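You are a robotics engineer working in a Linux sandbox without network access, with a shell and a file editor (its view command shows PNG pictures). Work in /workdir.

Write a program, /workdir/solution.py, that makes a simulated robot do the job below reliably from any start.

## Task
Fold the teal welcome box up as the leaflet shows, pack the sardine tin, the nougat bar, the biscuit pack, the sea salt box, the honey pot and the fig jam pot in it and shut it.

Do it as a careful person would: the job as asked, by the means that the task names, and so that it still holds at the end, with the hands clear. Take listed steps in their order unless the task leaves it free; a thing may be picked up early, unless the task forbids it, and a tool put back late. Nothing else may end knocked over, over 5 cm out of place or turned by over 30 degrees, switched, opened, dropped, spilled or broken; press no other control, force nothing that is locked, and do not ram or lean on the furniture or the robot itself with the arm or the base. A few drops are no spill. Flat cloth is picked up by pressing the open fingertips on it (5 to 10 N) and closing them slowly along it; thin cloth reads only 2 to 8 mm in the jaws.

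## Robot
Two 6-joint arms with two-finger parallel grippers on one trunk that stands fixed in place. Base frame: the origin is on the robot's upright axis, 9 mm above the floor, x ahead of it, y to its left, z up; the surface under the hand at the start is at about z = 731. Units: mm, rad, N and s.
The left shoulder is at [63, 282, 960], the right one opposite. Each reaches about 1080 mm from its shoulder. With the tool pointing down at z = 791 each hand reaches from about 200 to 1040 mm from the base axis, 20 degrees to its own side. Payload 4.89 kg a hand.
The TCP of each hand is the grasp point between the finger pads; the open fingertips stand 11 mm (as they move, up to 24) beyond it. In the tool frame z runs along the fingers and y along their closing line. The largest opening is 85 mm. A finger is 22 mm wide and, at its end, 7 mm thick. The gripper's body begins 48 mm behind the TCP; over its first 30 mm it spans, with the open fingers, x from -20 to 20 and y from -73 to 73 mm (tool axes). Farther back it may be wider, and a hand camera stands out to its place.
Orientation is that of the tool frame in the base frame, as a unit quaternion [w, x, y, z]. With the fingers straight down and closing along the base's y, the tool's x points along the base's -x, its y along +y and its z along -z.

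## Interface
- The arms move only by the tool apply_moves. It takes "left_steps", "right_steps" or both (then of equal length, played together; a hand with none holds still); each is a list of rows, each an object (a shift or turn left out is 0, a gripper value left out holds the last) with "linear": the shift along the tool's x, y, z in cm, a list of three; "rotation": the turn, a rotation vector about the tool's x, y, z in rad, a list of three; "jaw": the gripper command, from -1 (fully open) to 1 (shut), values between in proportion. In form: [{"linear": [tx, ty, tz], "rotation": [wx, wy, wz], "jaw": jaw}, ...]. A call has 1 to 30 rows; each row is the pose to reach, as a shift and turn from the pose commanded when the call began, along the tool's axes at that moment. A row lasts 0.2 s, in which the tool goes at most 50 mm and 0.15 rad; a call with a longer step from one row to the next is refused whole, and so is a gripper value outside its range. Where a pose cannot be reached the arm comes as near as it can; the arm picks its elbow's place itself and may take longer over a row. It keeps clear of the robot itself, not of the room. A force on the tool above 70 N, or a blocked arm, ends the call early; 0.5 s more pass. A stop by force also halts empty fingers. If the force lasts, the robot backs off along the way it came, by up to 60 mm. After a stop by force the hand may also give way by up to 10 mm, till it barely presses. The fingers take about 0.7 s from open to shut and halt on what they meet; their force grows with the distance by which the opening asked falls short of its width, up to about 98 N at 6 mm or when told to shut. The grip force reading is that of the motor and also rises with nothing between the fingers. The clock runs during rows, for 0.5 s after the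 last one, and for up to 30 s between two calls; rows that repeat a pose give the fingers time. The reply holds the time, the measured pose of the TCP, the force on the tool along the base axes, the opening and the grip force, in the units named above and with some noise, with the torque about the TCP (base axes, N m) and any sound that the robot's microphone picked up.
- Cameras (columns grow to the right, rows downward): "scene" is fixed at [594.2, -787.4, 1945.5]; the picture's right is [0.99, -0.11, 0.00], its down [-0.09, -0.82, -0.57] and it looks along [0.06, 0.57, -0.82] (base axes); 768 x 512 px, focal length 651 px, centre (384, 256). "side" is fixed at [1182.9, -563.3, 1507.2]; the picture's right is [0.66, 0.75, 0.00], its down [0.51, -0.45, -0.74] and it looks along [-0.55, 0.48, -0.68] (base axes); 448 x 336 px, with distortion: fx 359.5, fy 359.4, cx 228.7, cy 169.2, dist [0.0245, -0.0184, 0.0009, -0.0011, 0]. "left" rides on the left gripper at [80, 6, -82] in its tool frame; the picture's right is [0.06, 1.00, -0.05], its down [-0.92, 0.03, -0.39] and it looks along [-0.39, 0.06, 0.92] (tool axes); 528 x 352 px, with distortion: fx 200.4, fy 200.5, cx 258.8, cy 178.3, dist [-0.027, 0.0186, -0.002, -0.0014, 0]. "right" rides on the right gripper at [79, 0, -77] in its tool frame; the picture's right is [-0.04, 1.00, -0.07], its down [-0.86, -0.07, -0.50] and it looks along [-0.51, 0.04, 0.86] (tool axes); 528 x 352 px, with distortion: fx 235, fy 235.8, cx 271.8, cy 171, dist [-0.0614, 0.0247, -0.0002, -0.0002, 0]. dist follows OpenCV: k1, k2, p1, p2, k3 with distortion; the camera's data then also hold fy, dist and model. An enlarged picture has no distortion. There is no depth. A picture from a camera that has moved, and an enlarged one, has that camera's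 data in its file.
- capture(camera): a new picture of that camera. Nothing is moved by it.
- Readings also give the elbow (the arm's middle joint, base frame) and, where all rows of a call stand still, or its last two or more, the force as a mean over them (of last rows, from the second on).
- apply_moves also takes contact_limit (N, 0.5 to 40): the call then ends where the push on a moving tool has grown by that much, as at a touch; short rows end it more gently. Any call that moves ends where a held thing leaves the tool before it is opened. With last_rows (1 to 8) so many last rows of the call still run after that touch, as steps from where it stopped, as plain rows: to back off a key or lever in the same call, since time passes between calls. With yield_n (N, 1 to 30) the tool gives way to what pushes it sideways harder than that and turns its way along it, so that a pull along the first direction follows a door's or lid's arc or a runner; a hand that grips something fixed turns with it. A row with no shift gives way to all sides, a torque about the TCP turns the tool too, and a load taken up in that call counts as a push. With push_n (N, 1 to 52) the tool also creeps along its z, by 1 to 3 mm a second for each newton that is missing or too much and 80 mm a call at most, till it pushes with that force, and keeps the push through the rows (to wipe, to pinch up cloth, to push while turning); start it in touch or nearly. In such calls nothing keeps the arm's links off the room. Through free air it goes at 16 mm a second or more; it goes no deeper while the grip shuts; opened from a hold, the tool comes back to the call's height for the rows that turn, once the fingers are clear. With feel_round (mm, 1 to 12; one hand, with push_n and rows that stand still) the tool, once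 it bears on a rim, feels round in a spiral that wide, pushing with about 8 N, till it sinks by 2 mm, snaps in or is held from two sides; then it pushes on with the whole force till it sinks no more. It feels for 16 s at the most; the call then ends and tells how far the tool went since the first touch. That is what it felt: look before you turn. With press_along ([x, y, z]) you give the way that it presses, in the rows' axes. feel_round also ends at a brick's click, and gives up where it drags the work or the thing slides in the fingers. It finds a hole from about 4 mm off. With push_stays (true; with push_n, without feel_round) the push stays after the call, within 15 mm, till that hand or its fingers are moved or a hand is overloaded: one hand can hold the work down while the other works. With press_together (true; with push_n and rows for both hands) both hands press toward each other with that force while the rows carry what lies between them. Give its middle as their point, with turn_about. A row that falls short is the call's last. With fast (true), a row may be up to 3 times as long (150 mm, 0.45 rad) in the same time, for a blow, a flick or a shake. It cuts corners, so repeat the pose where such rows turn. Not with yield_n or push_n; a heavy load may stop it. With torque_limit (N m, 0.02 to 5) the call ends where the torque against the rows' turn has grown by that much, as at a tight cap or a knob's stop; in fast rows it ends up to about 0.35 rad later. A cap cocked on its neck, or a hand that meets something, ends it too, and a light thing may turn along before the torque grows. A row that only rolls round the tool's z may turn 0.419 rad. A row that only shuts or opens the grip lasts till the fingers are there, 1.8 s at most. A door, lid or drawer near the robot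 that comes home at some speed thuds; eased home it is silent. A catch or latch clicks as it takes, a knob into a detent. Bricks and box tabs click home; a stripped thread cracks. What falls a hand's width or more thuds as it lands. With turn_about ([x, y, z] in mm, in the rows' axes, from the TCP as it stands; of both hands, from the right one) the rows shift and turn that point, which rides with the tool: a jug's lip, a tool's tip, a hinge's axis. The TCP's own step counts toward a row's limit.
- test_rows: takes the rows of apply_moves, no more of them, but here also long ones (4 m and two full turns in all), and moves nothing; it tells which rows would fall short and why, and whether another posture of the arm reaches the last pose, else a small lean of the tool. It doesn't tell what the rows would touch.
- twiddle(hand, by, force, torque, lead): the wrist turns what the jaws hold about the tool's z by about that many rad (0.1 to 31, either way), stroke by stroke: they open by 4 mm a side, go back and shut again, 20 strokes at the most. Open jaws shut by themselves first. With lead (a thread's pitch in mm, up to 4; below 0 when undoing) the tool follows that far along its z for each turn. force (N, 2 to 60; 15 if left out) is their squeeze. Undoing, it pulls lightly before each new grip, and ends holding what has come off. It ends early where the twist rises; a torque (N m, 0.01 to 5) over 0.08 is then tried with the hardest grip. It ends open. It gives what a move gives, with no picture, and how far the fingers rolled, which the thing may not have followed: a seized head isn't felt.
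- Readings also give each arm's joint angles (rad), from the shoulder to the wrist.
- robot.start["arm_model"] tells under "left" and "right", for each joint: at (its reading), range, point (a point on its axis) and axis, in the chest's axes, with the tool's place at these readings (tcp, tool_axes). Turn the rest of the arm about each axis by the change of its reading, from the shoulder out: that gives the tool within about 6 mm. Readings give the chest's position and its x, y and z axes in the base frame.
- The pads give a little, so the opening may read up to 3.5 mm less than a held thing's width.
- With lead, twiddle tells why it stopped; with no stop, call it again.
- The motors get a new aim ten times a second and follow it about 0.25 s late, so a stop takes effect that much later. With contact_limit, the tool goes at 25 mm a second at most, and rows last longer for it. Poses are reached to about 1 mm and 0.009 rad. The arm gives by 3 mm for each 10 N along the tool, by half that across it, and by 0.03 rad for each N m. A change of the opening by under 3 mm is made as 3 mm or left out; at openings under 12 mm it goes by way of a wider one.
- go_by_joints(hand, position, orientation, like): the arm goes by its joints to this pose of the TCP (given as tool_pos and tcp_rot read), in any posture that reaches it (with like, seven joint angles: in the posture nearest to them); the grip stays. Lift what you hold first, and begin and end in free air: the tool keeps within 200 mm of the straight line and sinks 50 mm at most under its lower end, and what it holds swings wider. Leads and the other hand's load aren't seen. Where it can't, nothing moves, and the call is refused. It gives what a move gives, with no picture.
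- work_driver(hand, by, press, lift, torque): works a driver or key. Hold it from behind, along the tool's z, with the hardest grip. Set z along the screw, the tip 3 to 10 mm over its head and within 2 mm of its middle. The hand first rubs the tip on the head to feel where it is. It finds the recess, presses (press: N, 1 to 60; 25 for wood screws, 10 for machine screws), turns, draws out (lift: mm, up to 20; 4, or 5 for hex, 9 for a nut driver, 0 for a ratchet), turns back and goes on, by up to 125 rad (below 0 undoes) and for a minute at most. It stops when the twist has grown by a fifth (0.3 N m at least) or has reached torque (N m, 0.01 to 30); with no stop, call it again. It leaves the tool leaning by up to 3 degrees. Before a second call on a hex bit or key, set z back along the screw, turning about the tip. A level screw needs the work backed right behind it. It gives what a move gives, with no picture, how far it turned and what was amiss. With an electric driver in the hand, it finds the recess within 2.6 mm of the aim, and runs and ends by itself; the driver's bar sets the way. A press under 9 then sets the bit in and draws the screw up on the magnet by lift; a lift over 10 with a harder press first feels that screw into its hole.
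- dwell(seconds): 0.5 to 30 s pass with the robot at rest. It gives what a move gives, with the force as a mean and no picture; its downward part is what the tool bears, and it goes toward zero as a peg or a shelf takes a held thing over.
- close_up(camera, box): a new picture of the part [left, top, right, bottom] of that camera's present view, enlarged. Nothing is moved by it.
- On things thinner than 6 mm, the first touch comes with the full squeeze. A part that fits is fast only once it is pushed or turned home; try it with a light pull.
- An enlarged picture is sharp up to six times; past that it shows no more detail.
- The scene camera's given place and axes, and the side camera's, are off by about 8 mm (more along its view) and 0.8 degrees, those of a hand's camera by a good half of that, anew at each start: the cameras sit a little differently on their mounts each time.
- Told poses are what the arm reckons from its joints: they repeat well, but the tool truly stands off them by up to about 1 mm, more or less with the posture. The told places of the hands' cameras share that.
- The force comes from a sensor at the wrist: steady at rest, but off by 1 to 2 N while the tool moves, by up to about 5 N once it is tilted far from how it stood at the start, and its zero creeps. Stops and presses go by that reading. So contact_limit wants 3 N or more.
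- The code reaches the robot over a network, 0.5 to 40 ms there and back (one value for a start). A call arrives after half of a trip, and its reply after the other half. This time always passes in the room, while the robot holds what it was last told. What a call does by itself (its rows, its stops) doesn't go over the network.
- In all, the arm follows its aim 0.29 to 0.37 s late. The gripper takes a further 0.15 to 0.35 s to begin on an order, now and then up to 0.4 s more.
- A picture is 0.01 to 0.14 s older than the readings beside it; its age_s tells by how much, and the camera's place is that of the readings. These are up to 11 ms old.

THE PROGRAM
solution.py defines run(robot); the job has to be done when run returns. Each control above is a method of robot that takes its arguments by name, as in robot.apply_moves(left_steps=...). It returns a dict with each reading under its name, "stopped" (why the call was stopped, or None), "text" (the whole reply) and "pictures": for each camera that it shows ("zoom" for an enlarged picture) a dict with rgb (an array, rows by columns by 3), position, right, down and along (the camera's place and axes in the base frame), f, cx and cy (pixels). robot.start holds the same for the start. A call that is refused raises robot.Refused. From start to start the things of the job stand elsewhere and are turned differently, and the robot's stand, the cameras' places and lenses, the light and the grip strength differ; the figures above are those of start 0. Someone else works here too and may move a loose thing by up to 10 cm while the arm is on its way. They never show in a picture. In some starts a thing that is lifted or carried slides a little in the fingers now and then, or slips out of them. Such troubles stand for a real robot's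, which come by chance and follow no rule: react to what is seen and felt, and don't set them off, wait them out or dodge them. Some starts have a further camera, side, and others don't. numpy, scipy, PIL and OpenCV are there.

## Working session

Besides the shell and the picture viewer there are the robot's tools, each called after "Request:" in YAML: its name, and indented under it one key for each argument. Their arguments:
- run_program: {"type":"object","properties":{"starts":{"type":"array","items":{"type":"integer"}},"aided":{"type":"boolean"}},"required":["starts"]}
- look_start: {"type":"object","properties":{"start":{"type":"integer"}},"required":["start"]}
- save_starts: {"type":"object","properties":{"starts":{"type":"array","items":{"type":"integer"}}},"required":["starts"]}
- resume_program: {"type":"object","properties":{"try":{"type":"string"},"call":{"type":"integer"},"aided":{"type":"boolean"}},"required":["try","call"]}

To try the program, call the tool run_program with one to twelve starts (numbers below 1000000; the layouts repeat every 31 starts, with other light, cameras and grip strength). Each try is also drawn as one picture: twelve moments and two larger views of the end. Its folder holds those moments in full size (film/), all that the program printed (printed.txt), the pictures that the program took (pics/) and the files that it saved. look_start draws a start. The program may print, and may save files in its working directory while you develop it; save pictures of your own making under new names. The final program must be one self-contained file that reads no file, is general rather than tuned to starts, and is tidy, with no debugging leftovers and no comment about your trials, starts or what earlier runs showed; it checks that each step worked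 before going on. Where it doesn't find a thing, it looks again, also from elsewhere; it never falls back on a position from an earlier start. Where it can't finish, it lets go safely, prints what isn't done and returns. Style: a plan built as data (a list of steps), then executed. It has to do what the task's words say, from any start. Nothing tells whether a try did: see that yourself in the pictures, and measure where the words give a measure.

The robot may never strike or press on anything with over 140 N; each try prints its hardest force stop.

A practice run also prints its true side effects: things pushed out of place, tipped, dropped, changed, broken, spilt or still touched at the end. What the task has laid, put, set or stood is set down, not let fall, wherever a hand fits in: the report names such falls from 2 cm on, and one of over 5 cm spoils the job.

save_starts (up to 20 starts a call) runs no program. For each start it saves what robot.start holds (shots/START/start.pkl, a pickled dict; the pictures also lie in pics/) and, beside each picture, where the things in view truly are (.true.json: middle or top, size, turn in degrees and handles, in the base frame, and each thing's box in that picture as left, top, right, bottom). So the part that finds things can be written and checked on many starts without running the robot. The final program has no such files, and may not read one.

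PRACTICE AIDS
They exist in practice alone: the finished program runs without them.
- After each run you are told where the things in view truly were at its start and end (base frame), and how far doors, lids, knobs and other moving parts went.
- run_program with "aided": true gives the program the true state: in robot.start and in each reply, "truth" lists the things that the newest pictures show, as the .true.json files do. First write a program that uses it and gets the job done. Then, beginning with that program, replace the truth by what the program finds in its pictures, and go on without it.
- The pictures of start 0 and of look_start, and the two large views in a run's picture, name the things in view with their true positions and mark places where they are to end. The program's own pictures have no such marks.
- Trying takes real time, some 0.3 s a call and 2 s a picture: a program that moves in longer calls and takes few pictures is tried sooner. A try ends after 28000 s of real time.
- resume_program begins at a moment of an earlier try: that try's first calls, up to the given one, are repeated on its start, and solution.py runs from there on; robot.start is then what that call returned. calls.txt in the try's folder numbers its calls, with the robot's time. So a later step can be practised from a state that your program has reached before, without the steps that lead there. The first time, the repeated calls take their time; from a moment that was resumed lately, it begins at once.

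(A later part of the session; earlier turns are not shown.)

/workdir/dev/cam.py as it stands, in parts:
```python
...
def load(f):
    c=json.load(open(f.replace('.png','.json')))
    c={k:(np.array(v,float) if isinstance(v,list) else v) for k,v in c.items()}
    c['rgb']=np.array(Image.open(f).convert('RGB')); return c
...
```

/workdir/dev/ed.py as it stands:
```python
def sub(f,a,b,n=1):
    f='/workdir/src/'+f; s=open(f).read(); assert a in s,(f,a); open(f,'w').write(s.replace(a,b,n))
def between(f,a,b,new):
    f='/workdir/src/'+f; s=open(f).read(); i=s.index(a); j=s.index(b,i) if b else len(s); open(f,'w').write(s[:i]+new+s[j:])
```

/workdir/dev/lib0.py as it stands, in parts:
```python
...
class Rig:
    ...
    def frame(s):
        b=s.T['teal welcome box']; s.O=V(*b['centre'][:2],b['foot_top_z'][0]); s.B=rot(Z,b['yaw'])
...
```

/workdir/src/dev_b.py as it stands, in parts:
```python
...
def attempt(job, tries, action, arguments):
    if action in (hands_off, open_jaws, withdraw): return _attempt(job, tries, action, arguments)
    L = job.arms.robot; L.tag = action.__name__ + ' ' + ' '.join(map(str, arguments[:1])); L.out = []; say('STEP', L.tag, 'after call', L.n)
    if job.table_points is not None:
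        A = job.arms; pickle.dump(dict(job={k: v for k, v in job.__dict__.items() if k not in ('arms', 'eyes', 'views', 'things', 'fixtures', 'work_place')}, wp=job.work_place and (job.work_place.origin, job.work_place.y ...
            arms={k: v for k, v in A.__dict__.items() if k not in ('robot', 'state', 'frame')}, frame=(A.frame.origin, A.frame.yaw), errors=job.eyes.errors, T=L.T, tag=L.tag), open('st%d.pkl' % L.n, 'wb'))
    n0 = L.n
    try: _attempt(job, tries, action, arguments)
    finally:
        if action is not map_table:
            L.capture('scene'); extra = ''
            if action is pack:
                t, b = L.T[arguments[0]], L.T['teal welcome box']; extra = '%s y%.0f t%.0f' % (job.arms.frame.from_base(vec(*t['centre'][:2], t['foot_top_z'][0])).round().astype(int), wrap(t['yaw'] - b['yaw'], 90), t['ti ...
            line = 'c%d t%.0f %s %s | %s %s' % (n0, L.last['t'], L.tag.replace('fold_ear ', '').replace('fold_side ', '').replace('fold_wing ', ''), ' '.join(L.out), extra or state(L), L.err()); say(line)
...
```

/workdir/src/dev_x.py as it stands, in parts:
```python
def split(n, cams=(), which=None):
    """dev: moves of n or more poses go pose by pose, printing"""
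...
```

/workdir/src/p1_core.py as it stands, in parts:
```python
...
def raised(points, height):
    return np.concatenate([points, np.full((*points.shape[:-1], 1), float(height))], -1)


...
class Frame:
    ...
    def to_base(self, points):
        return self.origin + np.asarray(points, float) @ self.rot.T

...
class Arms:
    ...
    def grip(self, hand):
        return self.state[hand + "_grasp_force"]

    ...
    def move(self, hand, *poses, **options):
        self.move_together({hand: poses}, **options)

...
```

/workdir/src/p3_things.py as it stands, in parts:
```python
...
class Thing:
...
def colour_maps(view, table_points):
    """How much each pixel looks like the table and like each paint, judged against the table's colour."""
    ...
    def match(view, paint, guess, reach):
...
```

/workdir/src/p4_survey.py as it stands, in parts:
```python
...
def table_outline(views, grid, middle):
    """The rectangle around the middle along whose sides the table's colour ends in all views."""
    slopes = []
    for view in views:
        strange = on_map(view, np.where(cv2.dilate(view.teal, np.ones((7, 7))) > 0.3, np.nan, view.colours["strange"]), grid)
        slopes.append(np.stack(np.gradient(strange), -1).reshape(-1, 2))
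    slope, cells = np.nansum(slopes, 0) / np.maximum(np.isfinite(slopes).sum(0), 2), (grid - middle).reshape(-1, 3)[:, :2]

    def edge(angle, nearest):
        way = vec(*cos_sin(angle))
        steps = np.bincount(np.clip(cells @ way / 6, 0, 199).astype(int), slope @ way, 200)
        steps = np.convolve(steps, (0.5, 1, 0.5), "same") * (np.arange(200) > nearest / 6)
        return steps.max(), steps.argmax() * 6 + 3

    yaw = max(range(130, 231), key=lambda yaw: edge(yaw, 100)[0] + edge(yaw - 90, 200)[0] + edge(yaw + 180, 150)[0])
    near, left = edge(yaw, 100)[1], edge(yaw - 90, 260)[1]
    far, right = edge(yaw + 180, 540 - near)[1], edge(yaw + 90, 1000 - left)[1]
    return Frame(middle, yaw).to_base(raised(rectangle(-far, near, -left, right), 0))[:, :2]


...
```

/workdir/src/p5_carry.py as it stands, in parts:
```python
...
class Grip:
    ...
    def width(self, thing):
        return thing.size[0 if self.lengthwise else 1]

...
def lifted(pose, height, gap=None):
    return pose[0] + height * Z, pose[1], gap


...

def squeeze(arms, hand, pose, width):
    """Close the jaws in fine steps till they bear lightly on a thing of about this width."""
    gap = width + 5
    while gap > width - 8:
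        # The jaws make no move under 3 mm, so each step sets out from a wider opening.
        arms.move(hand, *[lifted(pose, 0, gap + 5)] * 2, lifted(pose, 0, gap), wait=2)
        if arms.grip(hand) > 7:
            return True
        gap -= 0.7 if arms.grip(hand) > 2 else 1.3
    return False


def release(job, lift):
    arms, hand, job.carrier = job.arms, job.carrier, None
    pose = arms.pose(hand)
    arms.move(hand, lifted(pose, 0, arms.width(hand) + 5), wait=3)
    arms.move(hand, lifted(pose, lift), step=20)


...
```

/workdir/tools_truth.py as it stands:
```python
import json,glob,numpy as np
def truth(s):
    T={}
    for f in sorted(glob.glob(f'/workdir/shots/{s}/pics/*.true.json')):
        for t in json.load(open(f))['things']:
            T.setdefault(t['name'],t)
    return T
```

```bash
cd /workdir; cat dev/lg.sh; grep -n "STEP" runs/056_start24/full.txt | head -5; sed -n '/STEP make_room/,/STEP fold_side/p' runs/056_start24/full.txt | cut -c1-120 | head -90
```

```text
#!/bin/bash
# lg.sh dir 'step' n [sed range]: compact move log
grep "STEP $2" -A$3 /workdir/runs/$1/full.txt | sed -E 's/stops so far.* N stopped/STOP/; s/stops so far.* N//; s/\(the readings.*//; s/ e \[[^]]*\]//; s/ (FW|WT|IW|FS|NS|FFE|NFE|FBE|NBE|farW|nearW|flap)-?[0-9]+//g; s/([0-9])\.[0-9]?([] ])/\1\2/g; s/ +/ /g; s/\[ /[/g; s/ \]/]/g; s/ t[0-9]+//' | cut -c1-130 | sed -n "${4:-1,\$}p"
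1:STEP find_blank  after call 0
16:STEP map_table  after call 22
17:STEP make_room  after call 22
79:STEP fold_side near side after call 90
100:STEP draw_closer  after call 115
STEP make_room  after call 22
  c23 t62 r [ 75.4 355.  179.2] e [ 0.6 -0.2 -0.9] F [0.5 0.1 0.4] w85.1/0 
  c25 t66 r [174.5 576.  350.3] e [-1.4  1.5  0.3] F [-0.6 -0.3 -0.5] w0.0/49 
  c26 t70 l [ 88.  359.6  64.9] e [ 1.5 -0.8 -2.1] F [-0.1  0.4 -0.8] w66.9/0 
  c28 t71 l [ 86.8 361.5  32.7] e [-0.2  0.1  0.7] F [-0.   0.5 -0.7] w66.9/0 
  c29 t73 l [ 86.5 361.6  12. ] e [-0.5  0.2 -0. ] F [-0.2 -0.  -1.1] w66.9/0 
  c30 t75 l [ 86.6 361.5  11.8] e [-0.5  0.1 -0.2] F [-0.3  0.3 -0.7] w46.7/0 
  c31 t77 l [ 86.6 361.5  11.6] e [-0.5  0.1 -0.4] F [-0.2 -0.1 -0.5] w44.8/0 
  c32 t79 l [ 86.4 361.5  12.3] e [-0.7  0.1  0.3] F [-0.1 -0.  -1. ] w44.2/0 
  c33 t81 l [ 86.4 361.5  12.1] e [-0.7  0.1  0.1] F [-0.4 -0.4 -0.9] w42.2/0 
  c34 t83 l [ 86.4 361.5  11.9] e [-0.7  0.1 -0.1] F [ 0.  -0.5 -0.6] w41.6/0 
  c35 t85 l [ 86.4 361.5  11.7] e [-0.7  0.1 -0.3] F [-0.2 -0.  -0.4] w40.6/3 
  c37 t89 l [ 86.8 361.2  12.1] e [-0.3 -0.2  0.1] F [ 0.2  0.6 -0.1] w39.7/0 
  c38 t90 l [ 86.8 361.2  12.1] e [-0.3 -0.2  0.1] F [-0.4  0.3 -1.1] w37.8/0 
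  c39 t92 l [ 86.8 361.2  11.8] e [-0.3 -0.2 -0.2] F [-0.2  0.3 -0.7] w37.1/1 
  c40 t94 l [ 86.8 361.3  11.7] e [-0.3 -0.1 -0.2] F [ 0.3  0.2 -0.4] w36.8/6 
  c41 t97 l [ 86.9 361.4  11.9] e [-0.2 -0.  -0.1] F [ 0.1  0.  -0.4] w36.5/12 
  c42 t98 l [ 87.  361.2  32.4] e [-0.  -0.2  0.4] F [-0.4  0.1 -1. ] w36.5/12 
  c43 t101 l [115.5 376.6  67.1] e [ 0.2 -0.8  0.1] F [-0.6  0.6 -1.4] w36.5/12 
  c44 t102 l [115.6 377.9  67.1] e [0.2 0.5 0.1] F [-0.3  0.5 -1.5] w36.5/12 
  c45 t106 l [114.8 377.6  12.2] e [-0.6  0.3  1.2] F [-0.3 -0.5  0.8] w36.5/13 
  c46 t107 l [114.8 377.9  10.9] e [ 0.1  0.3 -1.3] F [-0.4  0.4 -0.9] w41.6/0 
  c47 t108 l [114.7 378.   64.8] e [-0.   0.4 -1.2] F [-0.3  0.5 -1.2] w41.6/0 
  c48 t113 l [ 225.7 -223.6  350.1] e [-1.9  0.2  0.1] F [ 0.1  0.8 -1.2] w0.0/50 
  c48 t113 r [175.4 573.8 350.1] e [-0.4 -0.6  0.1] F [-0.3  0.7  0. ] w0.0/49 
  c49 t116 r [-39.4 416.3 180. ] e [-0.5  0.5 -0.1] F [-0.4  0.9  0.6] w85.1/0 
  c51 t120 r [-26.  419.7  64.4] e [ 0.9 -0.3  0.5] F [-0.6  0.8  0.3] w57.9/0 
  c53 t121 r [-27.  420.2  28.4] e [-0.2  0.2 -0.5] F [-0.3  0.5  1.3] w57.9/0 
  c54 t123 r [-27.2 420.    8.7] e [-0.3 -0.  -0.2] F [-0.6 -0.1  0.8] w57.9/0 
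  c55 t125 r [-27.2 420.    8.4] e [-0.3 -0.  -0.6] F [-0.2  0.6  0. ] w39.0/0 
  c56 t127 r [-26.9 420.2   9. ] e [-0.1  0.2  0.1] F [-0.   0.4 -0.4] w37.1/0 
  c57 t129 r [-26.9 420.1   8.8] e [-0.   0.1 -0.1] F [0.3 0.4 0. ] w36.5/0 
  c58 t131 r [-26.9 420.2   8.7] e [-0.1  0.2 -0.2] F [-0.4  0.2  0.3] w34.6/0 
  c59 t133 r [-26.9 420.2   8.5] e [-0.1  0.2 -0.4] F [-0.3  0.7  0.3] w33.6/0 
  c60 t136 r [-26.9 420.2   8.5] e [-0.1  0.2 -0.4] F [-0.   0.1  0.2] w33.3/4 
  c62 t139 r [-27.1 420.1   8.9] e [-0.2  0.1 -0.1] F [0.1 0.3 0.3] w31.7/0 
  c63 t141 r [-27.1 420.1   8.7] e [-0.2  0.1 -0.2] F [0.2 0.1 0.3] w30.1/0 
  c64 t143 r [-27.1 420.1   8.6] e [-0.2  0.1 -0.3] F [0.  0.  0.1] w29.1/0 
  c65 t145 r [-27.1 420.1   8.5] e [-0.2  0.1 -0.4] F [-0.4  0.2  0.5] w28.5/4 
  c67 t149 r [-27.  420.    8.7] e [-0.1  0.  -0.2] F [0.6 0.  0.2] w26.9/0 
  c68 t150 r [-26.9 419.9   8.7] e [ 0.1 -0.1  0.1] F [-0.5 -0.1  0.2] w57.6/0 
  c69 t151 r [-26.8 420.   64.2] e [0.1 0.  0.3] F [-0.5  0.1 -0.2] w57.6/0 
  c70 t155 r [-38.8 416.6 179.9] e [-0.  -0.  -0.2] F [-0.4  0.6 -0.1] w85.1/0 
  c72 t159 r [-25.7 426.6  63.4] e [ 0.4 -0.7 -0.1] F [-0.3  0.7  1. ] w51.2/0 
  c74 t159 r [-25.9 428.2  28.9] e [-0.1 -0.6  0.4] F [-0.7  0.1  0.6] w51.2/0 
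  c75 t161 r [-25.8 428.6   8.2] e [-0.1 -0.2 -0.3] F [-0.7 -0.   0.8] w51.2/0 
  c76 t163 r [-26.2 428.4   8.5] e [-0.4 -0.4  0.1] F [-0.9  0.2  0.4] w31.4/0 
  c77 t165 r [-26.2 428.4   8.4] e [-0.4 -0.4 -0.1] F [-0.8 -0.2  0.4] w30.4/0 
  c78 t167 r [-25.9 428.5   9.4] e [-0.1 -0.3  0.9] F [-0.3  0.4  0.2] w28.5/0 
  c79 t169 r [-26.  428.5   9.2] e [-0.2 -0.3  0.7] F [-0.2  0.1  0.2] w27.5/0 
  c80 t171 r [-26.  428.5   9.1] e [-0.2 -0.3  0.6] F [-0.3  0.2  0.3] w25.9/0 
  c81 t174 r [-26.  428.5   9. ] e [-0.2 -0.3  0.6] F [-0.4  0.3  0.2] w25.6/2 
  c82 t176 r [-26.  428.5   8.9] e [-0.2 -0.3  0.5] F [-0.4  0.2  0.2] w25.3/9 
  c83 t177 r [-25.7 428.6  28.8] e [ 0.1 -0.2  0.4] F [ 0.2  0.4 -1.1] w25.3/8 
  c84 t180 r [-26.9 442.6  63.8] e [0.1 0.4 0.4] F [-0.5  0.5 -0.4] w25.3/8 
  c85 t181 r [-26.7 442.5  63.6] e [0.3 0.2 0.2] F [-0.4  0.1 -0.3] w25.3/8 
  c86 t185 r [-27.  441.8   8.9] e [ 0.1 -0.5  1.5] F [-0.3  0.6  1.4] w25.3/8  stopped in row 14 (right hand): the forc
  c87 t186 r [-27.  441.8   9.4] e [-0.   0.   0.5] F [-0.4  0.5  1.1] w30.7/0 
  c88 t188 r [-26.8 441.6  62.6] e [ 0.1 -0.2  0.2] F [-0.3  0.4 -0.1] w30.7/0 
  c89 t191 l [ 227.2 -223.   350. ] e [-0.4  0.9  0. ] F [-0.2 -0.  -0.8] w0.0/50 
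  c89 t191 r [175.6 574.3 350.5] e [-0.2 -0.2  0.5] F [-0.7 -0.2 -0.4] w0.0/50 
c22 t191 make_room   |  e1,0,0
STEP fold_side near side after call 90
```

```bash
cd /workdir; ls runs/056_start24; cat runs/056_start24/printed.txt | head -30; sed -n 30,48p runs/056_start24/calls.txt | cut -c1-250
```

```text
calls.txt
film
film.png
full.txt
log.pkl
pics
printed.txt
solution.py
st115.pkl
st125.pkl
st150.pkl
st156.pkl
st162.pkl
st173.pkl
st195.pkl
st211.pkl
st217.pkl
st22.pkl
st225.pkl
st239.pkl
st253.pkl
st261.pkl
st280.pkl
st307.pkl
st359.pkl
st386.pkl
st409.pkl
st435.pkl
st462.pkl
st485.pkl
st90.pkl
c0 t46 find_blank   |  e1,0,0
c22 t191 make_room   |  e1,0,0
c90 t232 near side NS=89/87 | NS87 NFE-33 NBE-33 e2,1,0
c115 t254 draw_closer   | NS87 NFE-33 e2,-0,0
c125 t296 far side FS=89/87 | FS87 FFE-31 FBE-31 NS87 NBE-33 e0,-0,-1
c150 t309 far front ear FFE=86/85 | FS81 FFE85 FBE-31 NS87 NBE-33 e0,-0,-1
c156 t322 near front ear NFE=86/84 | FS81 FBE-31 NS81 NFE84 NBE-33 e0,-0,-1
c162 t351 raise_front  FW=43/42 WT=46/38 | FW42 WT38 IW3 FS88 FBE-31 NS88 NBE-33 e1,1,-1
c173 t389 roll_front   | FW90 WT81 IW98 FS89 FFE90 NS89 NFE90 e1,1,-1
c195 t419 far back ear FBE=88/86 | FW90 WT81 IW98 FS89 FFE90 FBE86 NS89 NFE90 e-1,-1,-1
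c211 t432 near back ear NBE=86/84 | FW90 WT81 IW98 FS89 FFE90 NS89 NFE90 NBE84 e-1,-1,-1
c217 t455 raise_back  BW=13/? lid=21/? | FW90 WT81 IW98 flap1 FS89 FFE90 NS89 NFE90 e-1,-1,-1
c225 t480 take_lid   | FW90 WT81 IW98 lid25 FFE90 NS89 NFE90 e2,-4,0
c239 t513 far wing farW=84/85 farW=90/90 | BW64 lid26 FS89 FBE87 farW90 NBE87 e2,-5,0
c253 t532 near wing nearW=88/85 | WT81 BW65 lid25 farW90 NS89 NBE88 nearW85 e2,-5,0
c261 t564 fold_flap  BW=25/? lid=5/? flap=56/57 | FW90 WT81 IW98 flap57 FS89 FFE90 NS89 NFE90 e-0,-0,-0
c280 t611 pack sardine tin  | [-45 -33   4] y0 t0 e1,-0,0
Trying again: it slipped out of the fingers.
c307 t706 pack nougat bar  | [-36  65   4] y0 t0 e0,0,0
c359 t759 pack biscuit pack  | [ 51 -35   4] y0 t0 e1,0,0
c386 t797 pack sea salt box  | [54 37  4] y0 t0 e1,-0,-0
c409 t849 pack honey pot  | [-55  27   4] y15 t0 e-1,-0,-0
c435 t894 pack fig jam pot  | [ 1 25  4] y18 t0 e2,1,0
c462 t945 shut_lid  lid=98/90 flap=90/90 | FW90 WT81 IW98 lid90 flap90 NS89 NFE90 nearW88 e-0,1,-0
c485 t957 push_back  lid=94/90 flap=90/90 | FW90 WT81 IW98 lid90 flap90 NS89 NFE90 nearW88 e2,-1,0
The box is folded, packed and shut.
30 74.7 s apply_moves
31 76.7 s apply_moves
32 78.9 s apply_moves
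33 81.0 s apply_moves
34 83.4 s apply_moves
35 85.2 s apply_moves
36 87.7 s apply_moves
37 88.6 s apply_moves
38 90.4 s apply_moves
39 92.4 s apply_moves
40 94.2 s apply_moves
41 96.8 s apply_moves
42 97.9 s apply_moves
43 101.0 s apply_moves
44 101.8 s apply_moves
45 105.5 s apply_moves
46 107.1 s apply_moves
47 108.3 s apply_moves
48 113.0 s apply_moves
```

```bash
cd /workdir; for d in 056_start1 056_start0 056_start24; do echo $d; python3 - <<E
import re
seq=[];tag=''
for l in open('/workdir/runs/$d/full.txt'):
    if l.startswith('STEP'):
        if seq: print(tag,' '.join(seq))
        seq=[];tag=l.split()[2][:6] if 'pack' in l or 'make_room' in l else '';prev=None;continue
    m=re.match(r'\s+c(\d+) t\d+ (\w) \[([^]]*)\].* w([\d.]+)/(\d+)',l)
    if m and tag:
        z=float(m[3].split()[2]); c=int(m[1])
        if z<26 and 15<float(m[4])<56: seq.append(('!' if prev and c-prev==2 else '')+m[4]+'/'+m[5])
        prev=c
E
done
```

```text
056_start1
after 46.4/0 44.3/0 43.6/0 42.5/0 40.3/0 40.3/4 40.3/8 40.3/8 45.7/0
sardin 51.8/0 50.0/0 49.3/0 47.9/1 47.2/5 46.8/8 46.8/8 51.5/0
nougat 55.1/0 36.0/0 34.6/0 33.1/0 32.4/0 30.2/0 29.5/3 29.5/6 29.5/9 29.5/9 34.9/0 54.4/0 35.3/0 33.8/0 33.1/0 31.3/0 30.2/0 29.9/3 29.5/10 29.5/10 34.9/0
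biscui 49.7/0 47.5/0 46.8/0 45.7/0 43.9/1 43.2/6 42.8/9 42.8/8 47.5/0
sea 46.1/0 44.3/0 43.2/0 42.1/0 40.3/1 40.3/4 40.0/9 40.0/9 44.6/0
honey 47.2/0 46.4/0 44.6/0 43.6/0 42.8/3 !51.1/0 42.8/14 42.8/14 47.5/0
056_start0
sardin 55.2/0 53.5/0 52.4/0 51.5/1 51.5/24 51.5/25
nougat 36.7/0 35.6/0 33.9/0 32.8/0 31.9/1 30.8/6 30.8/7 30.8/7 35.3/0
biscui 52.4/0 50.7/0 49.3/0 48.4/1 47.6/2 47.3/5 46.8/8 46.8/8 52.4/0
sea 47.3/0 46.5/0 44.8/0 43.7/0 42.3/0 41.7/4 41.2/7 41.2/10 41.2/10 46.8/0
honey 44.5/0 43.1/0 42.0/0 41.2/0 39.5/0 39.5/4 39.5/16 39.5/16 45.1/0
056_start24
after 46.7/0 44.8/0 44.2/0 42.2/0 41.6/0 40.6/3 !39.7/0 37.8/0 37.1/1 36.8/6 36.5/12 36.5/13 41.6/0 39.0/0 37.1/0 36.5/0 34.6/0 33.6/0 33.3/4 !31.7/0 30.1/0 29.1/0 28.5/4 !26.9/0 51.2/0 31.4/0 30.4/0 28.5/0 27.5/0 25.9/0 25.6/2 25.3/9 25.3/8 30.7/0
sardin 53.1/0 51.8/0 49.9/0 49.3/0 47.7/0 46.4/0 46.4/4 46.4/16 46.4/16 51.5/0
nougat 51.2/0 32.3/0 31.4/0 29.1/0 28.2/0 27.2/0 25.9/0 !24.0/0 23.7/1 !21.1/52 22.4/2 22.4/2 27.2/0 49.3/0 29.1/0 28.2/0 25.9/0 25.3/0 24.0/0 22.4/2 !21.8/2 21.1/4 29.4/0 19.8/13 19.8/14 24.3/0
biscui 44.8/0 43.5/0 41.9/0 40.3/0 39.7/0 38.1/0 37.8/1 37.1/6 36.8/11 36.5/12 41.6/0
sea 49.3/0 48.3/0 46.1/0 45.1/0 44.5/0 43.5/1 42.9/14 42.9/13 48.0/0
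honey 45.1/0 43.2/0 42.2/0 41.3/0 40.0/2 !40.0/5 40.0/17 40.0/18 44.8/0
fig 45.1/0 44.5/0 42.9/0 41.6/0 40.3/0 43.5/0 40.0/20 40.0/21 44.8/0
```

```bash
cd /workdir; cat > /tmp/e1.py <<'E'
exec(open('/workdir/dev/ed.py').read())
between('p5_carry.py','def squeeze(','def release(','''def squeeze(arms, hand, pose, width):
    """Close the jaws in fine steps till they bear lightly on a thing of about this width."""
    gap = width + 3.5
    while gap > width - 7:
        arms.move(hand, lifted(pose, 0, gap), wait=3)
        if arms.grip(hand) > 6:
            return True
        # The jaws make no move under 3 mm, so each step sets out from a wider opening.
        arms.move(hand, lifted(pose, 0, gap + 5), wait=1)
        gap -= 0.6 if touching else 1.0
    return False


''')
sub('p5_carry.py','''        if arms.grip(hand) > 6:
            return True
        # The jaws make no move under 3 mm, so each step sets out from a wider opening.
        arms.move(hand, lifted(pose, 0, gap + 5), wait=1)
        gap -= 0.6 if touching else 1.0
''','''        if arms.grip(hand) > 6:
            return True
        gap -= 0.6 if arms.grip(hand) > 0.7 else 1.0
        # The jaws make no move under 3 mm, so each step sets out from a wider opening.
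        arms.move(hand, lifted(pose, 0, gap + 6), wait=1)
''')
sub('p4_survey.py','''    for view in views:
        view.colours = colour_maps(view, frame.to_base(raised(around + 25 * outward, 0)))
''','''    job.table_points = frame.to_base(raised(around + 25 * outward, 0))
    for view in views:
        view.colours = colour_maps(view, job.table_points)
''')
sub('dev_b.py',"if job.table_points is not None:","if job.things:")
E
python3 /tmp/e1.py; cat dev/ed.py; grep -n "def squeeze" -A16 src/p5_carry.py; sed -n '/STEP pack fig/,$p' runs/056_start0/full.txt | cut -c1-140 | head -24; grep "^c" runs/056_start0/full.txt | tail -9; ls runs/056_start0/film; cat dev/show.py
```

```text
def sub(f,a,b,n=1):
    f='/workdir/src/'+f; s=open(f).read(); assert a in s,(f,a); open(f,'w').write(s.replace(a,b,n))
def between(f,a,b,new):
    f='/workdir/src/'+f; s=open(f).read(); i=s.index(a); j=s.index(b,i) if b else len(s); open(f,'w').write(s[:i]+new+s[j:])
120:def squeeze(arms, hand, pose, width):
121-    """Close the jaws in fine steps till they bear lightly on a thing of about this width."""
122-    gap = width + 3.5
123-    while gap > width - 7:
124-        arms.move(hand, lifted(pose, 0, gap), wait=3)
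125-        if arms.grip(hand) > 6:
126-            return True
127-        gap -= 0.6 if arms.grip(hand) > 0.7 else 1.0
128-        # The jaws make no move under 3 mm, so each step sets out from a wider opening.
129-        arms.move(hand, lifted(pose, 0, gap + 6), wait=1)
130-    return False
131-
132-
133-def release(job, lift):
134-    arms, hand, job.carrier = job.arms, job.carrier, None
135-    pose = arms.pose(hand)
136-    arms.move(hand, lifted(pose, 0, arms.width(hand) + 5), wait=3)
STEP pack fig jam pot after call 375
  c376 t706 l [  27.5 -295.7  350.3] e [-0.6 -0.3  0.3] F [ 0.7 -0.5  0.6] w0.0/72 FW90 WT81 IW98 FFE90 NFE90
  c377 t709 r [ 49.7 455.9 180. ] e [-1.1 -0.2 -0.2] F [-0.5  0.2 -0.6] w85.1/0 FW90 WT81 BW16 lid10 flap57 farW86 NBE85 nearW86
  c379 t712 r [ 63.  453.8  81.5] e [ 0.3  0.1 -0.1] F [-0.5 -0.1  0.2] w66.4/0 WT81 BW16 lid10 flap57 FBE86 farW86 NBE85 nearW86
  c381 t714 r [ 62.7 454.   47.3] e [0.1 0.2 0.7] F [-0.2 -0.3  0. ] w66.4/0 WT81 BW16 lid10 flap57 FBE86 farW86 NBE85 nearW86
  c382 t715 r [ 62.6 453.5  27.3] e [ 0.1 -0.3  0.7] F [-0.4  0.1  0.1] w66.4/0 WT81 BW16 lid10 flap57 FBE86 farW86 NBE85 nearW86
  c383 t717 r [ 61.8 454.2  26. ] e [-0.8  0.4 -0.6] F [-0.6 -0.2 -0.7] w47.3/0 WT81 BW16 lid10 flap57 FBE86 farW86 NBE85 nearW86
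  c384 t719 r [ 61.8 454.2  25.7] e [-0.8  0.4 -0.8] F [-0.6 -0.4 -0.7] w45.6/0 WT81 BW16 lid10 flap57 FBE86 farW86 NBE85 nearW86
  c385 t721 r [ 61.8 454.2  25.5] e [-0.8  0.4 -1. ] F [-0.7 -0.4 -0.5] w44.8/0 WT81 BW16 lid10 flap57 FBE86 farW86 NBE85 nearW86
  c386 t723 r [ 61.9 454.   26.2] e [-0.7  0.2 -0.3] F [-0.5 -0.2 -0.6] w43.1/0 WT81 BW16 lid10 flap57 FBE86 farW86 NBE85 nearW86
  c387 t725 r [ 61.9 453.9  26.1] e [-0.7  0.1 -0.5] F [-0.3 -0.4 -0.4] w41.7/0 WT81 BW16 lid10 flap57 FBE86 farW86 NBE85 nearW86
  c388 t727 r [ 61.8 453.9  25.9] e [-0.8  0.1 -0.7] F [-0.3 -0.4 -0.4] w40.9/0 WT81 BW16 lid10 flap57 FBE86 farW86 NBE85 nearW86
  c389 t729 r [ 61.8 453.9  25.7] e [-0.8  0.1 -0.9] F [-0.7 -0.4 -0.6] w39.5/0 WT81 BW16 lid10 flap57 FBE86 farW86 NBE85 nearW86
  c391 t732 r [ 62.3 453.4  26.8] e [-0.3 -0.4  0.3] F [-0.3 -0.4 -0.7] w39.5/4 WT81 BW16 lid10 flap57 FBE86 farW86 NBE85 nearW86
  c392 t735 r [ 62.3 453.4  26.5] e [-0.3 -0.4 -0. ] F [-0.7 -0.5 -0.3] w39.5/13 WT81 BW16 lid10 flap57 FBE86 farW86 NBE85 nearW86
  c393 t736 r [ 62.2 453.5  46.1] e [-0.3 -0.2 -0.4] F [-0.4 -0.3 -1.1] w39.5/13 WT81 BW16 lid10 flap57 FBE86 farW86 NBE85 nearW86
  c394 t741 r [ 3.1 21.7 83.6] e [ 0.1  0.3 -0.9] F [0.4 1.6 0.2] w39.5/14 BW4 lid10 flap78 FBE86 farW86 NBE85 nearW86
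  c398 t746 r [ 2.8 22.  42.5] e [-0.4  0.2 37.5] F [0.  0.9 0.6] w39.5/13 flap86 FBE86 farW86 NBE85 nearW86 stopped in row 13 (right hand):
  c399 t747 r [ 2.6 21.6 42.4] e [-0.2 -0.4 -0.1] F [-0.1  0.8 -0.2] w44.5/0 flap82 FBE86 farW86 NBE85 nearW86
  c400 t748 r [ 2.9 21.7 82.9] e [ 0.1 -0.3  0.4] F [-0.3 -0.4 -1.3] w44.5/0 BW2 lid5 flap57 FBE86 farW86 NBE85 nearW86
  c401 t752 r [ 51.7 456.5 179.3] e [ 1.1 -0.4 -0.9] F [-0.4 -0.2 -0.5] w85.1/0 FW90 WT81 IW98 BW2 NS90 NFE90 NBE85 nearW86
  c403 t755 l [  27.6 -295.5  350.3] e [-0.6 -0.1  0.3] F [ 0.8 -0.5  0.8] w0.0/72 FW90 WT81 IW98 BW2 NS90 NFE90 NBE85 nearW86
  c403 t755 r [336.2 443.1 349.2] e [ 0.6 -0.2 -0.8] F [-0.9 -0.3 -0.5] w0.0/69 FW90 WT81 IW98 BW2 NS90 NFE90 NBE85 nearW86
  c407 t759 l [ -2.8  49.6 180.7] e [-0.   0.2  0.5] F [0.3 0.1 0.4] w85.1/0 BW2 lid5 flap57 FBE86 farW86 NBE85 nearW86
c201 t399 far wing farW=88/86 | BW63 lid27 FS90 FBE88 farW86 NBE88 e-2,-5,0
c209 t418 near wing nearW=88/86 | WT81 BW64 lid26 farW86 NS90 NBE88 nearW86 e-0,-5,0
c217 t451 fold_flap  BW=19/? lid=5/? flap=58/57 | FW90 WT81 IW98 flap57 FS90 FFE90 NS90 NFE90 e-0,-2,-0
c236 t521 pack sardine tin  | [-40 -30   3] y0 t0 e-0,-2,-0
c276 t571 pack nougat bar  | [-25  62   3] y-1 t0 e-0,-0,-0
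c303 t620 pack biscuit pack  | [ 46 -30   3] y0 t0 e-0,-1,-0
c328 t661 pack sea salt box  | [55 39  3] y0 t0 e-0,-1,-0
c352 t703 pack honey pot  | [-55  23   3] y-13 t0 e-0,-2,-0
c375 t861 pack fig jam pot  | [ 4 27 59] y-21 t1 e43,276,16
00_0s.png
01_49s.png
02_91s.png
03_163s.png
04_242s.png
05_350s.png
06_441s.png
07_521s.png
08_605s.png
09_741s.png
10_800s.png
11_872s.png
import sys; sys.path.insert(0,'/workdir/dev')
from off import *
# usage: show.py dir tagprefix[,tagprefix] [cols] [max]
ims=[]
for d in sys.argv[1].split(','):
    L=pickle.load(open(f'/workdir/runs/{d}/log.pkl','rb'))['shots']
    sel=[(i,h) for i,h in enumerate(L) if h['tag'].startswith(tuple(sys.argv[2].split(','))) or str(i) in sys.argv[2].split(',')]
    if len(sys.argv)>4: sel=eval('sel[%s]'%sys.argv[4])
    for i,h in sel:
        im=cv2.imdecode(h['pic']['rgb'],1)
        if h['camera']=='scene':
            p=dict(h['pic']); p['rgb']=im; v=View('scene',p,[],h['errors']['scene']); c=v.project(Frame(*h['frame']).to_base((0,50,50))).astype(int)
            c=np.clip(c,(132,88),(768-132,512-88)); im=cv2.resize(im[c[1]-88:c[1]+88,c[0]-132:c[0]+132],(528,352),interpolation=cv2.INTER_CUBIC)
        im=cv2.resize(im,(444,296),interpolation=cv2.INTER_AREA); cv2.putText(im,'%d %s'%(i,h['tag']),(3,14),0,.5,(255,255,0)); ims.append(im)
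        print(i,h['camera'],h['tag'],' '.join('%s%.0f'%(''.join(w[0] for w in n.split()[3:]).upper(),h['T'][n]['now']) for n in h['fresh'] if 'now' in h['T'][n]), 'BOX' if 'teal welcome box' in h['fresh'] else '')
save(ims,int(sys.argv[3]) if len(sys.argv)>3 else 3)
```

```bash
cd /workdir; python3 dev/show.py 056_start0 "pack fig" 3 0:6
```

```text
81 right pack fig jam pot LF57 RLW86 L10 LLW86 WT81 BW16 RBE85 FW90 BOX
82 right pack fig jam pot LF57 RLW86 L10 LLW86 BW16 RBE85 WT81 LBE86 BOX
83 right pack fig jam pot LF78 RLW86 L10 LLW86 BW4 RBE85 LBE86 BOX
84 scene pack fig jam pot LF77 RLW86 L10 LLW86 BW4 RBE85 LBE86 BOX
85 left pack fig jam pot LF77 RLW86 L10 LLW86 BW4 RBE85 LBE86 BOX
86 right pack fig jam pot RS90 WT81 RBE85 RFE90 IW98 FW90 RLW86 BW2 BOX
```

View /workdir/pics/a.png

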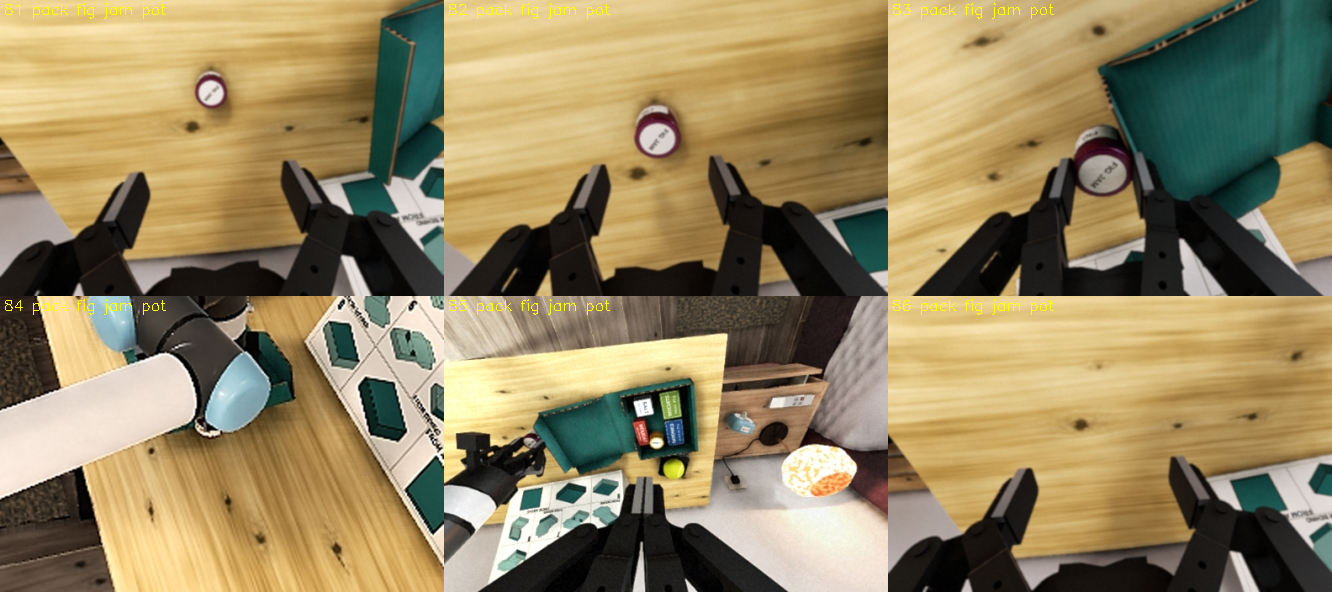

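```bash
cd /workdir; python3 - <<'E'
import pickle
for d in ('056_start0','056_start1','056_start24'):
    L=pickle.load(open(f'runs/{d}/log.pkl','rb'))['shots']; last=None
    for i,h in enumerate(L):
        if h['tag'].startswith(('pack','shut')):
            a=h['angles']; s=' '.join('%.0f'%a[k] for k in ('back wall','lid','flap','far wing','near wing','far back ear','near back ear'))
            if s!=last: print(d,i,h['tag'],s,'| true',*['%.0f'%h['T']['teal welcome box '+k]['now'] for k in ('back wall','lid','lid flap')])
            last=s
E
```

```text
056_start0 50 pack sardine tin 19 5 58 88 86 88 88 | true 64 10 57
056_start0 53 pack sardine tin 18 7 58 85 86 86 88 | true 64 10 57
056_start0 57 pack sardine tin 16 7 58 85 86 85 88 | true 64 10 57
056_start0 64 pack nougat bar 16 9 165 84 85 86 85 | true 16 10 57
056_start0 69 pack biscuit pack 14 9 165 84 85 86 84 | true 16 10 57
056_start0 74 pack sea salt box 14 13 165 84 86 86 84 | true 16 10 57
056_start0 79 pack honey pot 14 13 165 84 86 86 78 | true 16 10 57
056_start1 54 pack sardine tin 16 17 58 93 84 86 86 | true 64 10 60
056_start1 59 pack sardine tin 22 10 56 87 85 82 86 | true 22 10 60
056_start1 76 pack nougat bar 22 10 57 85 86 82 83 | true 22 10 60
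056_start1 81 pack biscuit pack 22 10 57 85 86 82 84 | true 22 10 60
056_start1 86 pack sea salt box 24 12 57 85 83 82 82 | true 22 10 60
056_start1 91 pack honey pot 21 11 57 85 83 85 84 | true 22 10 60
056_start1 96 pack fig jam pot 22 11 57 85 88 81 78 | true 22 10 60
056_start1 99 shut_lid  19 17 57 94 88 75 78 | true 90 90 90
056_start1 100 shut_lid  90 98 90 90 90 75 78 | true 90 90 90
056_start24 53 pack sardine tin 25 5 56 90 87 88 86 | true 65 11 57
056_start24 58 pack sardine tin 19 11 58 86 89 84 86 | true 65 11 57
056_start24 67 pack nougat bar 19 12 59 90 89 129 85 | true 19 11 57
056_start24 72 pack biscuit pack 21 12 59 90 89 129 81 | true 19 11 57
056_start24 77 pack sea salt box 22 11 59 90 85 129 82 | true 19 11 57
056_start24 82 pack honey pot 17 13 59 89 85 130 82 | true 19 11 57
056_start24 89 pack fig jam pot 20 10 58 88 89 129 84 | true 19 11 57
056_start24 92 shut_lid  15 11 58 88 89 129 84 | true 90 90 90
056_start24 93 shut_lid  90 98 90 90 90 129 84 | true 90 90 90
```

```bash
cd /workdir; cat dev/off.py dev/t9.py dev/t8.py
```

```text
import sys,pickle,time,glob,numpy as np,cv2
sys.path[:0]=['/workdir','/workdir/dev']
from tools_truth import truth
from PIL import Image
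np.set_printoptions(precision=1,suppress=True,linewidth=200)
for f in sorted(glob.glob('/workdir/src/p[0-9]*.py')): exec(compile(open(f).read(),f,'exec'))
class Fake:
    def __init__(s,n): s.start=pickle.load(open(f'/workdir/shots/{n}/start.pkl','rb'))
    def capture(s,camera): return s.start
def true_frame(T):
    b=T['teal welcome box']; return Frame(vec(*b['centre'][:2],b['foot_top_z'][0]),b['yaw'])
def save(ims,cols,f='/workdir/pics/a.png'):
    ims=[np.clip(i,0,255).astype(np.uint8) for i in ims]; h=max(i.shape[0] for i in ims); w=max(i.shape[1] for i in ims)
    M=np.zeros((h*-(-len(ims)//cols),w*cols,3),np.uint8)
    for n,i in enumerate(ims): M[n//cols*h:n//cols*h+i.shape[0],n%cols*w:n%cols*w+i.shape[1]]=i if i.ndim==3 else i[...,None]
    Image.fromarray(M).save(f)
class Replay:
    def __init__(s,d):
        s.L=pickle.load(open(f'/workdir/runs/{d}/log.pkl','rb')); s.start=s.L['start']; s.shots=s.L['shots']
        if 'arm_model' not in s.start: s.start['arm_model']=Fake(0).start['arm_model']
        s.arms=Arms(s); s.angles=dict.fromkeys(PANELS,0.0); s.eyes=Eyes(s.arms,s.angles)
    def view(s,i,like=None):
        h=s.shots[i]; k=s.shots[like] if like is not None else h
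        s.arms.state=h['state']; s.arms.frame=Frame(*k['frame']); s.angles.update(h['angles']); s.eyes.errors=dict(k['errors'])
        s.arms.gap={a:s.arms.width(a) for a in HANDS}
        p=dict(h['pic']); p['rgb']=cv2.imdecode(p['rgb'],1); return View(h['camera'],p,s.arms.solids(),k['errors'][h['camera']])
import sys; sys.path.insert(0,'/workdir/dev')
from off import *
def draw(v,R):
    im=v.rgb.copy()
    for n,(r,s) in panel_poses(R.arms.frame,R.angles).items():
        for p in v.project(raised(rim_points(PANELS[n][2],5)[0],1.5)@r.T+s):
            if abs(p).max()<2000: cv2.circle(im,tuple(np.rint(p).astype(int)),0,(255,255,0))
    return im
if __name__=='__main__':
    R=Replay(sys.argv[1]); I=[int(a) for a in sys.argv[2].split(',')]
    V=[R.view(i,I[0]) for i in I]; R.angles.update(R.shots[I[0]]['angles']); R.angles.update(eval(sys.argv[3]) if len(sys.argv)>3 else {}); F=true_frame(R.shots[I[-1]]['T'])
    e=lambda:(F.from_base(R.arms.frame.origin)[:2],round(wrap(R.arms.frame.yaw-F.yaw),1))
    f0,a0=R.arms.frame,dict(R.angles); print([v.camera for v in V],R.eyes.fit(V[:1])*100,e()); ims=[draw(V[0],R)]; R.arms.frame=f0; R.angles.update(a0)
    if len(V)>1:
        R.eyes.search(V,120,30); print(e()); print(R.eyes.fit(V,reaches=(16,10,6,3))*100,e()); ims=[cv2.resize(draw(v,R),(528,352)) for v in V]
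    save(ims,3)
import sys; sys.path.insert(0,'/workdir/dev')
from off import *
def job_for(d,i):
    R=Replay(d); h=R.shots[i]
    sts=sorted((int(f.split('st')[-1][:-4]),f) for f in glob.glob(f'/workdir/runs/{d}/st*.pkl'))
    D=[x for x in (pickle.load(open(f,'rb')) for _,f in sts) if x['tag']==h['tag']][0]
    j=Job(R); j.arms=R.arms; j.eyes=R.eyes; j.angles=R.angles; j.table_points=D['job']['table_points']; j.table_outline=D['job']['table_outline']
    j.things={n:replace(THINGS[n],size=t[0],frame=Frame(*t[1:])) for n,t in D['things'].items()}
    return R,j
def look(R,j,i):
    j.eyes.look=lambda c:R.view(i); return j.look(R.shots[i]['camera'])
if __name__=='__main__':
  ims=[]
  for a in sys.argv[1:]:
    d,i=a.split(':'); i=int(i); R,j=job_for(d,i); h=R.shots[i]; name=h['tag'][5:]; v=look(R,j,i); t=h['T'][name]
    p=vec(*t['centre'][:2],t['foot_top_z'][0]); p[2]=j.arms.frame.origin[2]+(3 if p[2]>j.arms.frame.origin[2]+1.8 else 0); g=grid_around(p,180,180)
    sc,_=likeness(v,THINGS[name],g); th,s=locate([v],THINGS[name],g,unclaimed(j,name,g))
    f,sh=fit_thing([v],replace(THINGS[name],frame=Frame(p,t['yaw'])))
    print(a,name,t['size'],'like %.2f sure %.2f'%(np.nanmax(sc[57:64,57:64]),s),th.frame and th.frame.origin-p,'truthfit share %.2f free %.2f'%(sh,stands_free(v,f)),f.size)
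    c=v.project(p+15*Z).astype(int); c=np.clip(c,60,(468,292))
    for im in (v.rgb,v.colours[th.paint]*255,v.colours['ground']*255): ims.append(cv2.resize(im[c[1]-60:c[1]+60,c[0]-60:c[0]+60],(360,360),interpolation=cv2.INTER_NEAREST))
  save(ims,3)
```

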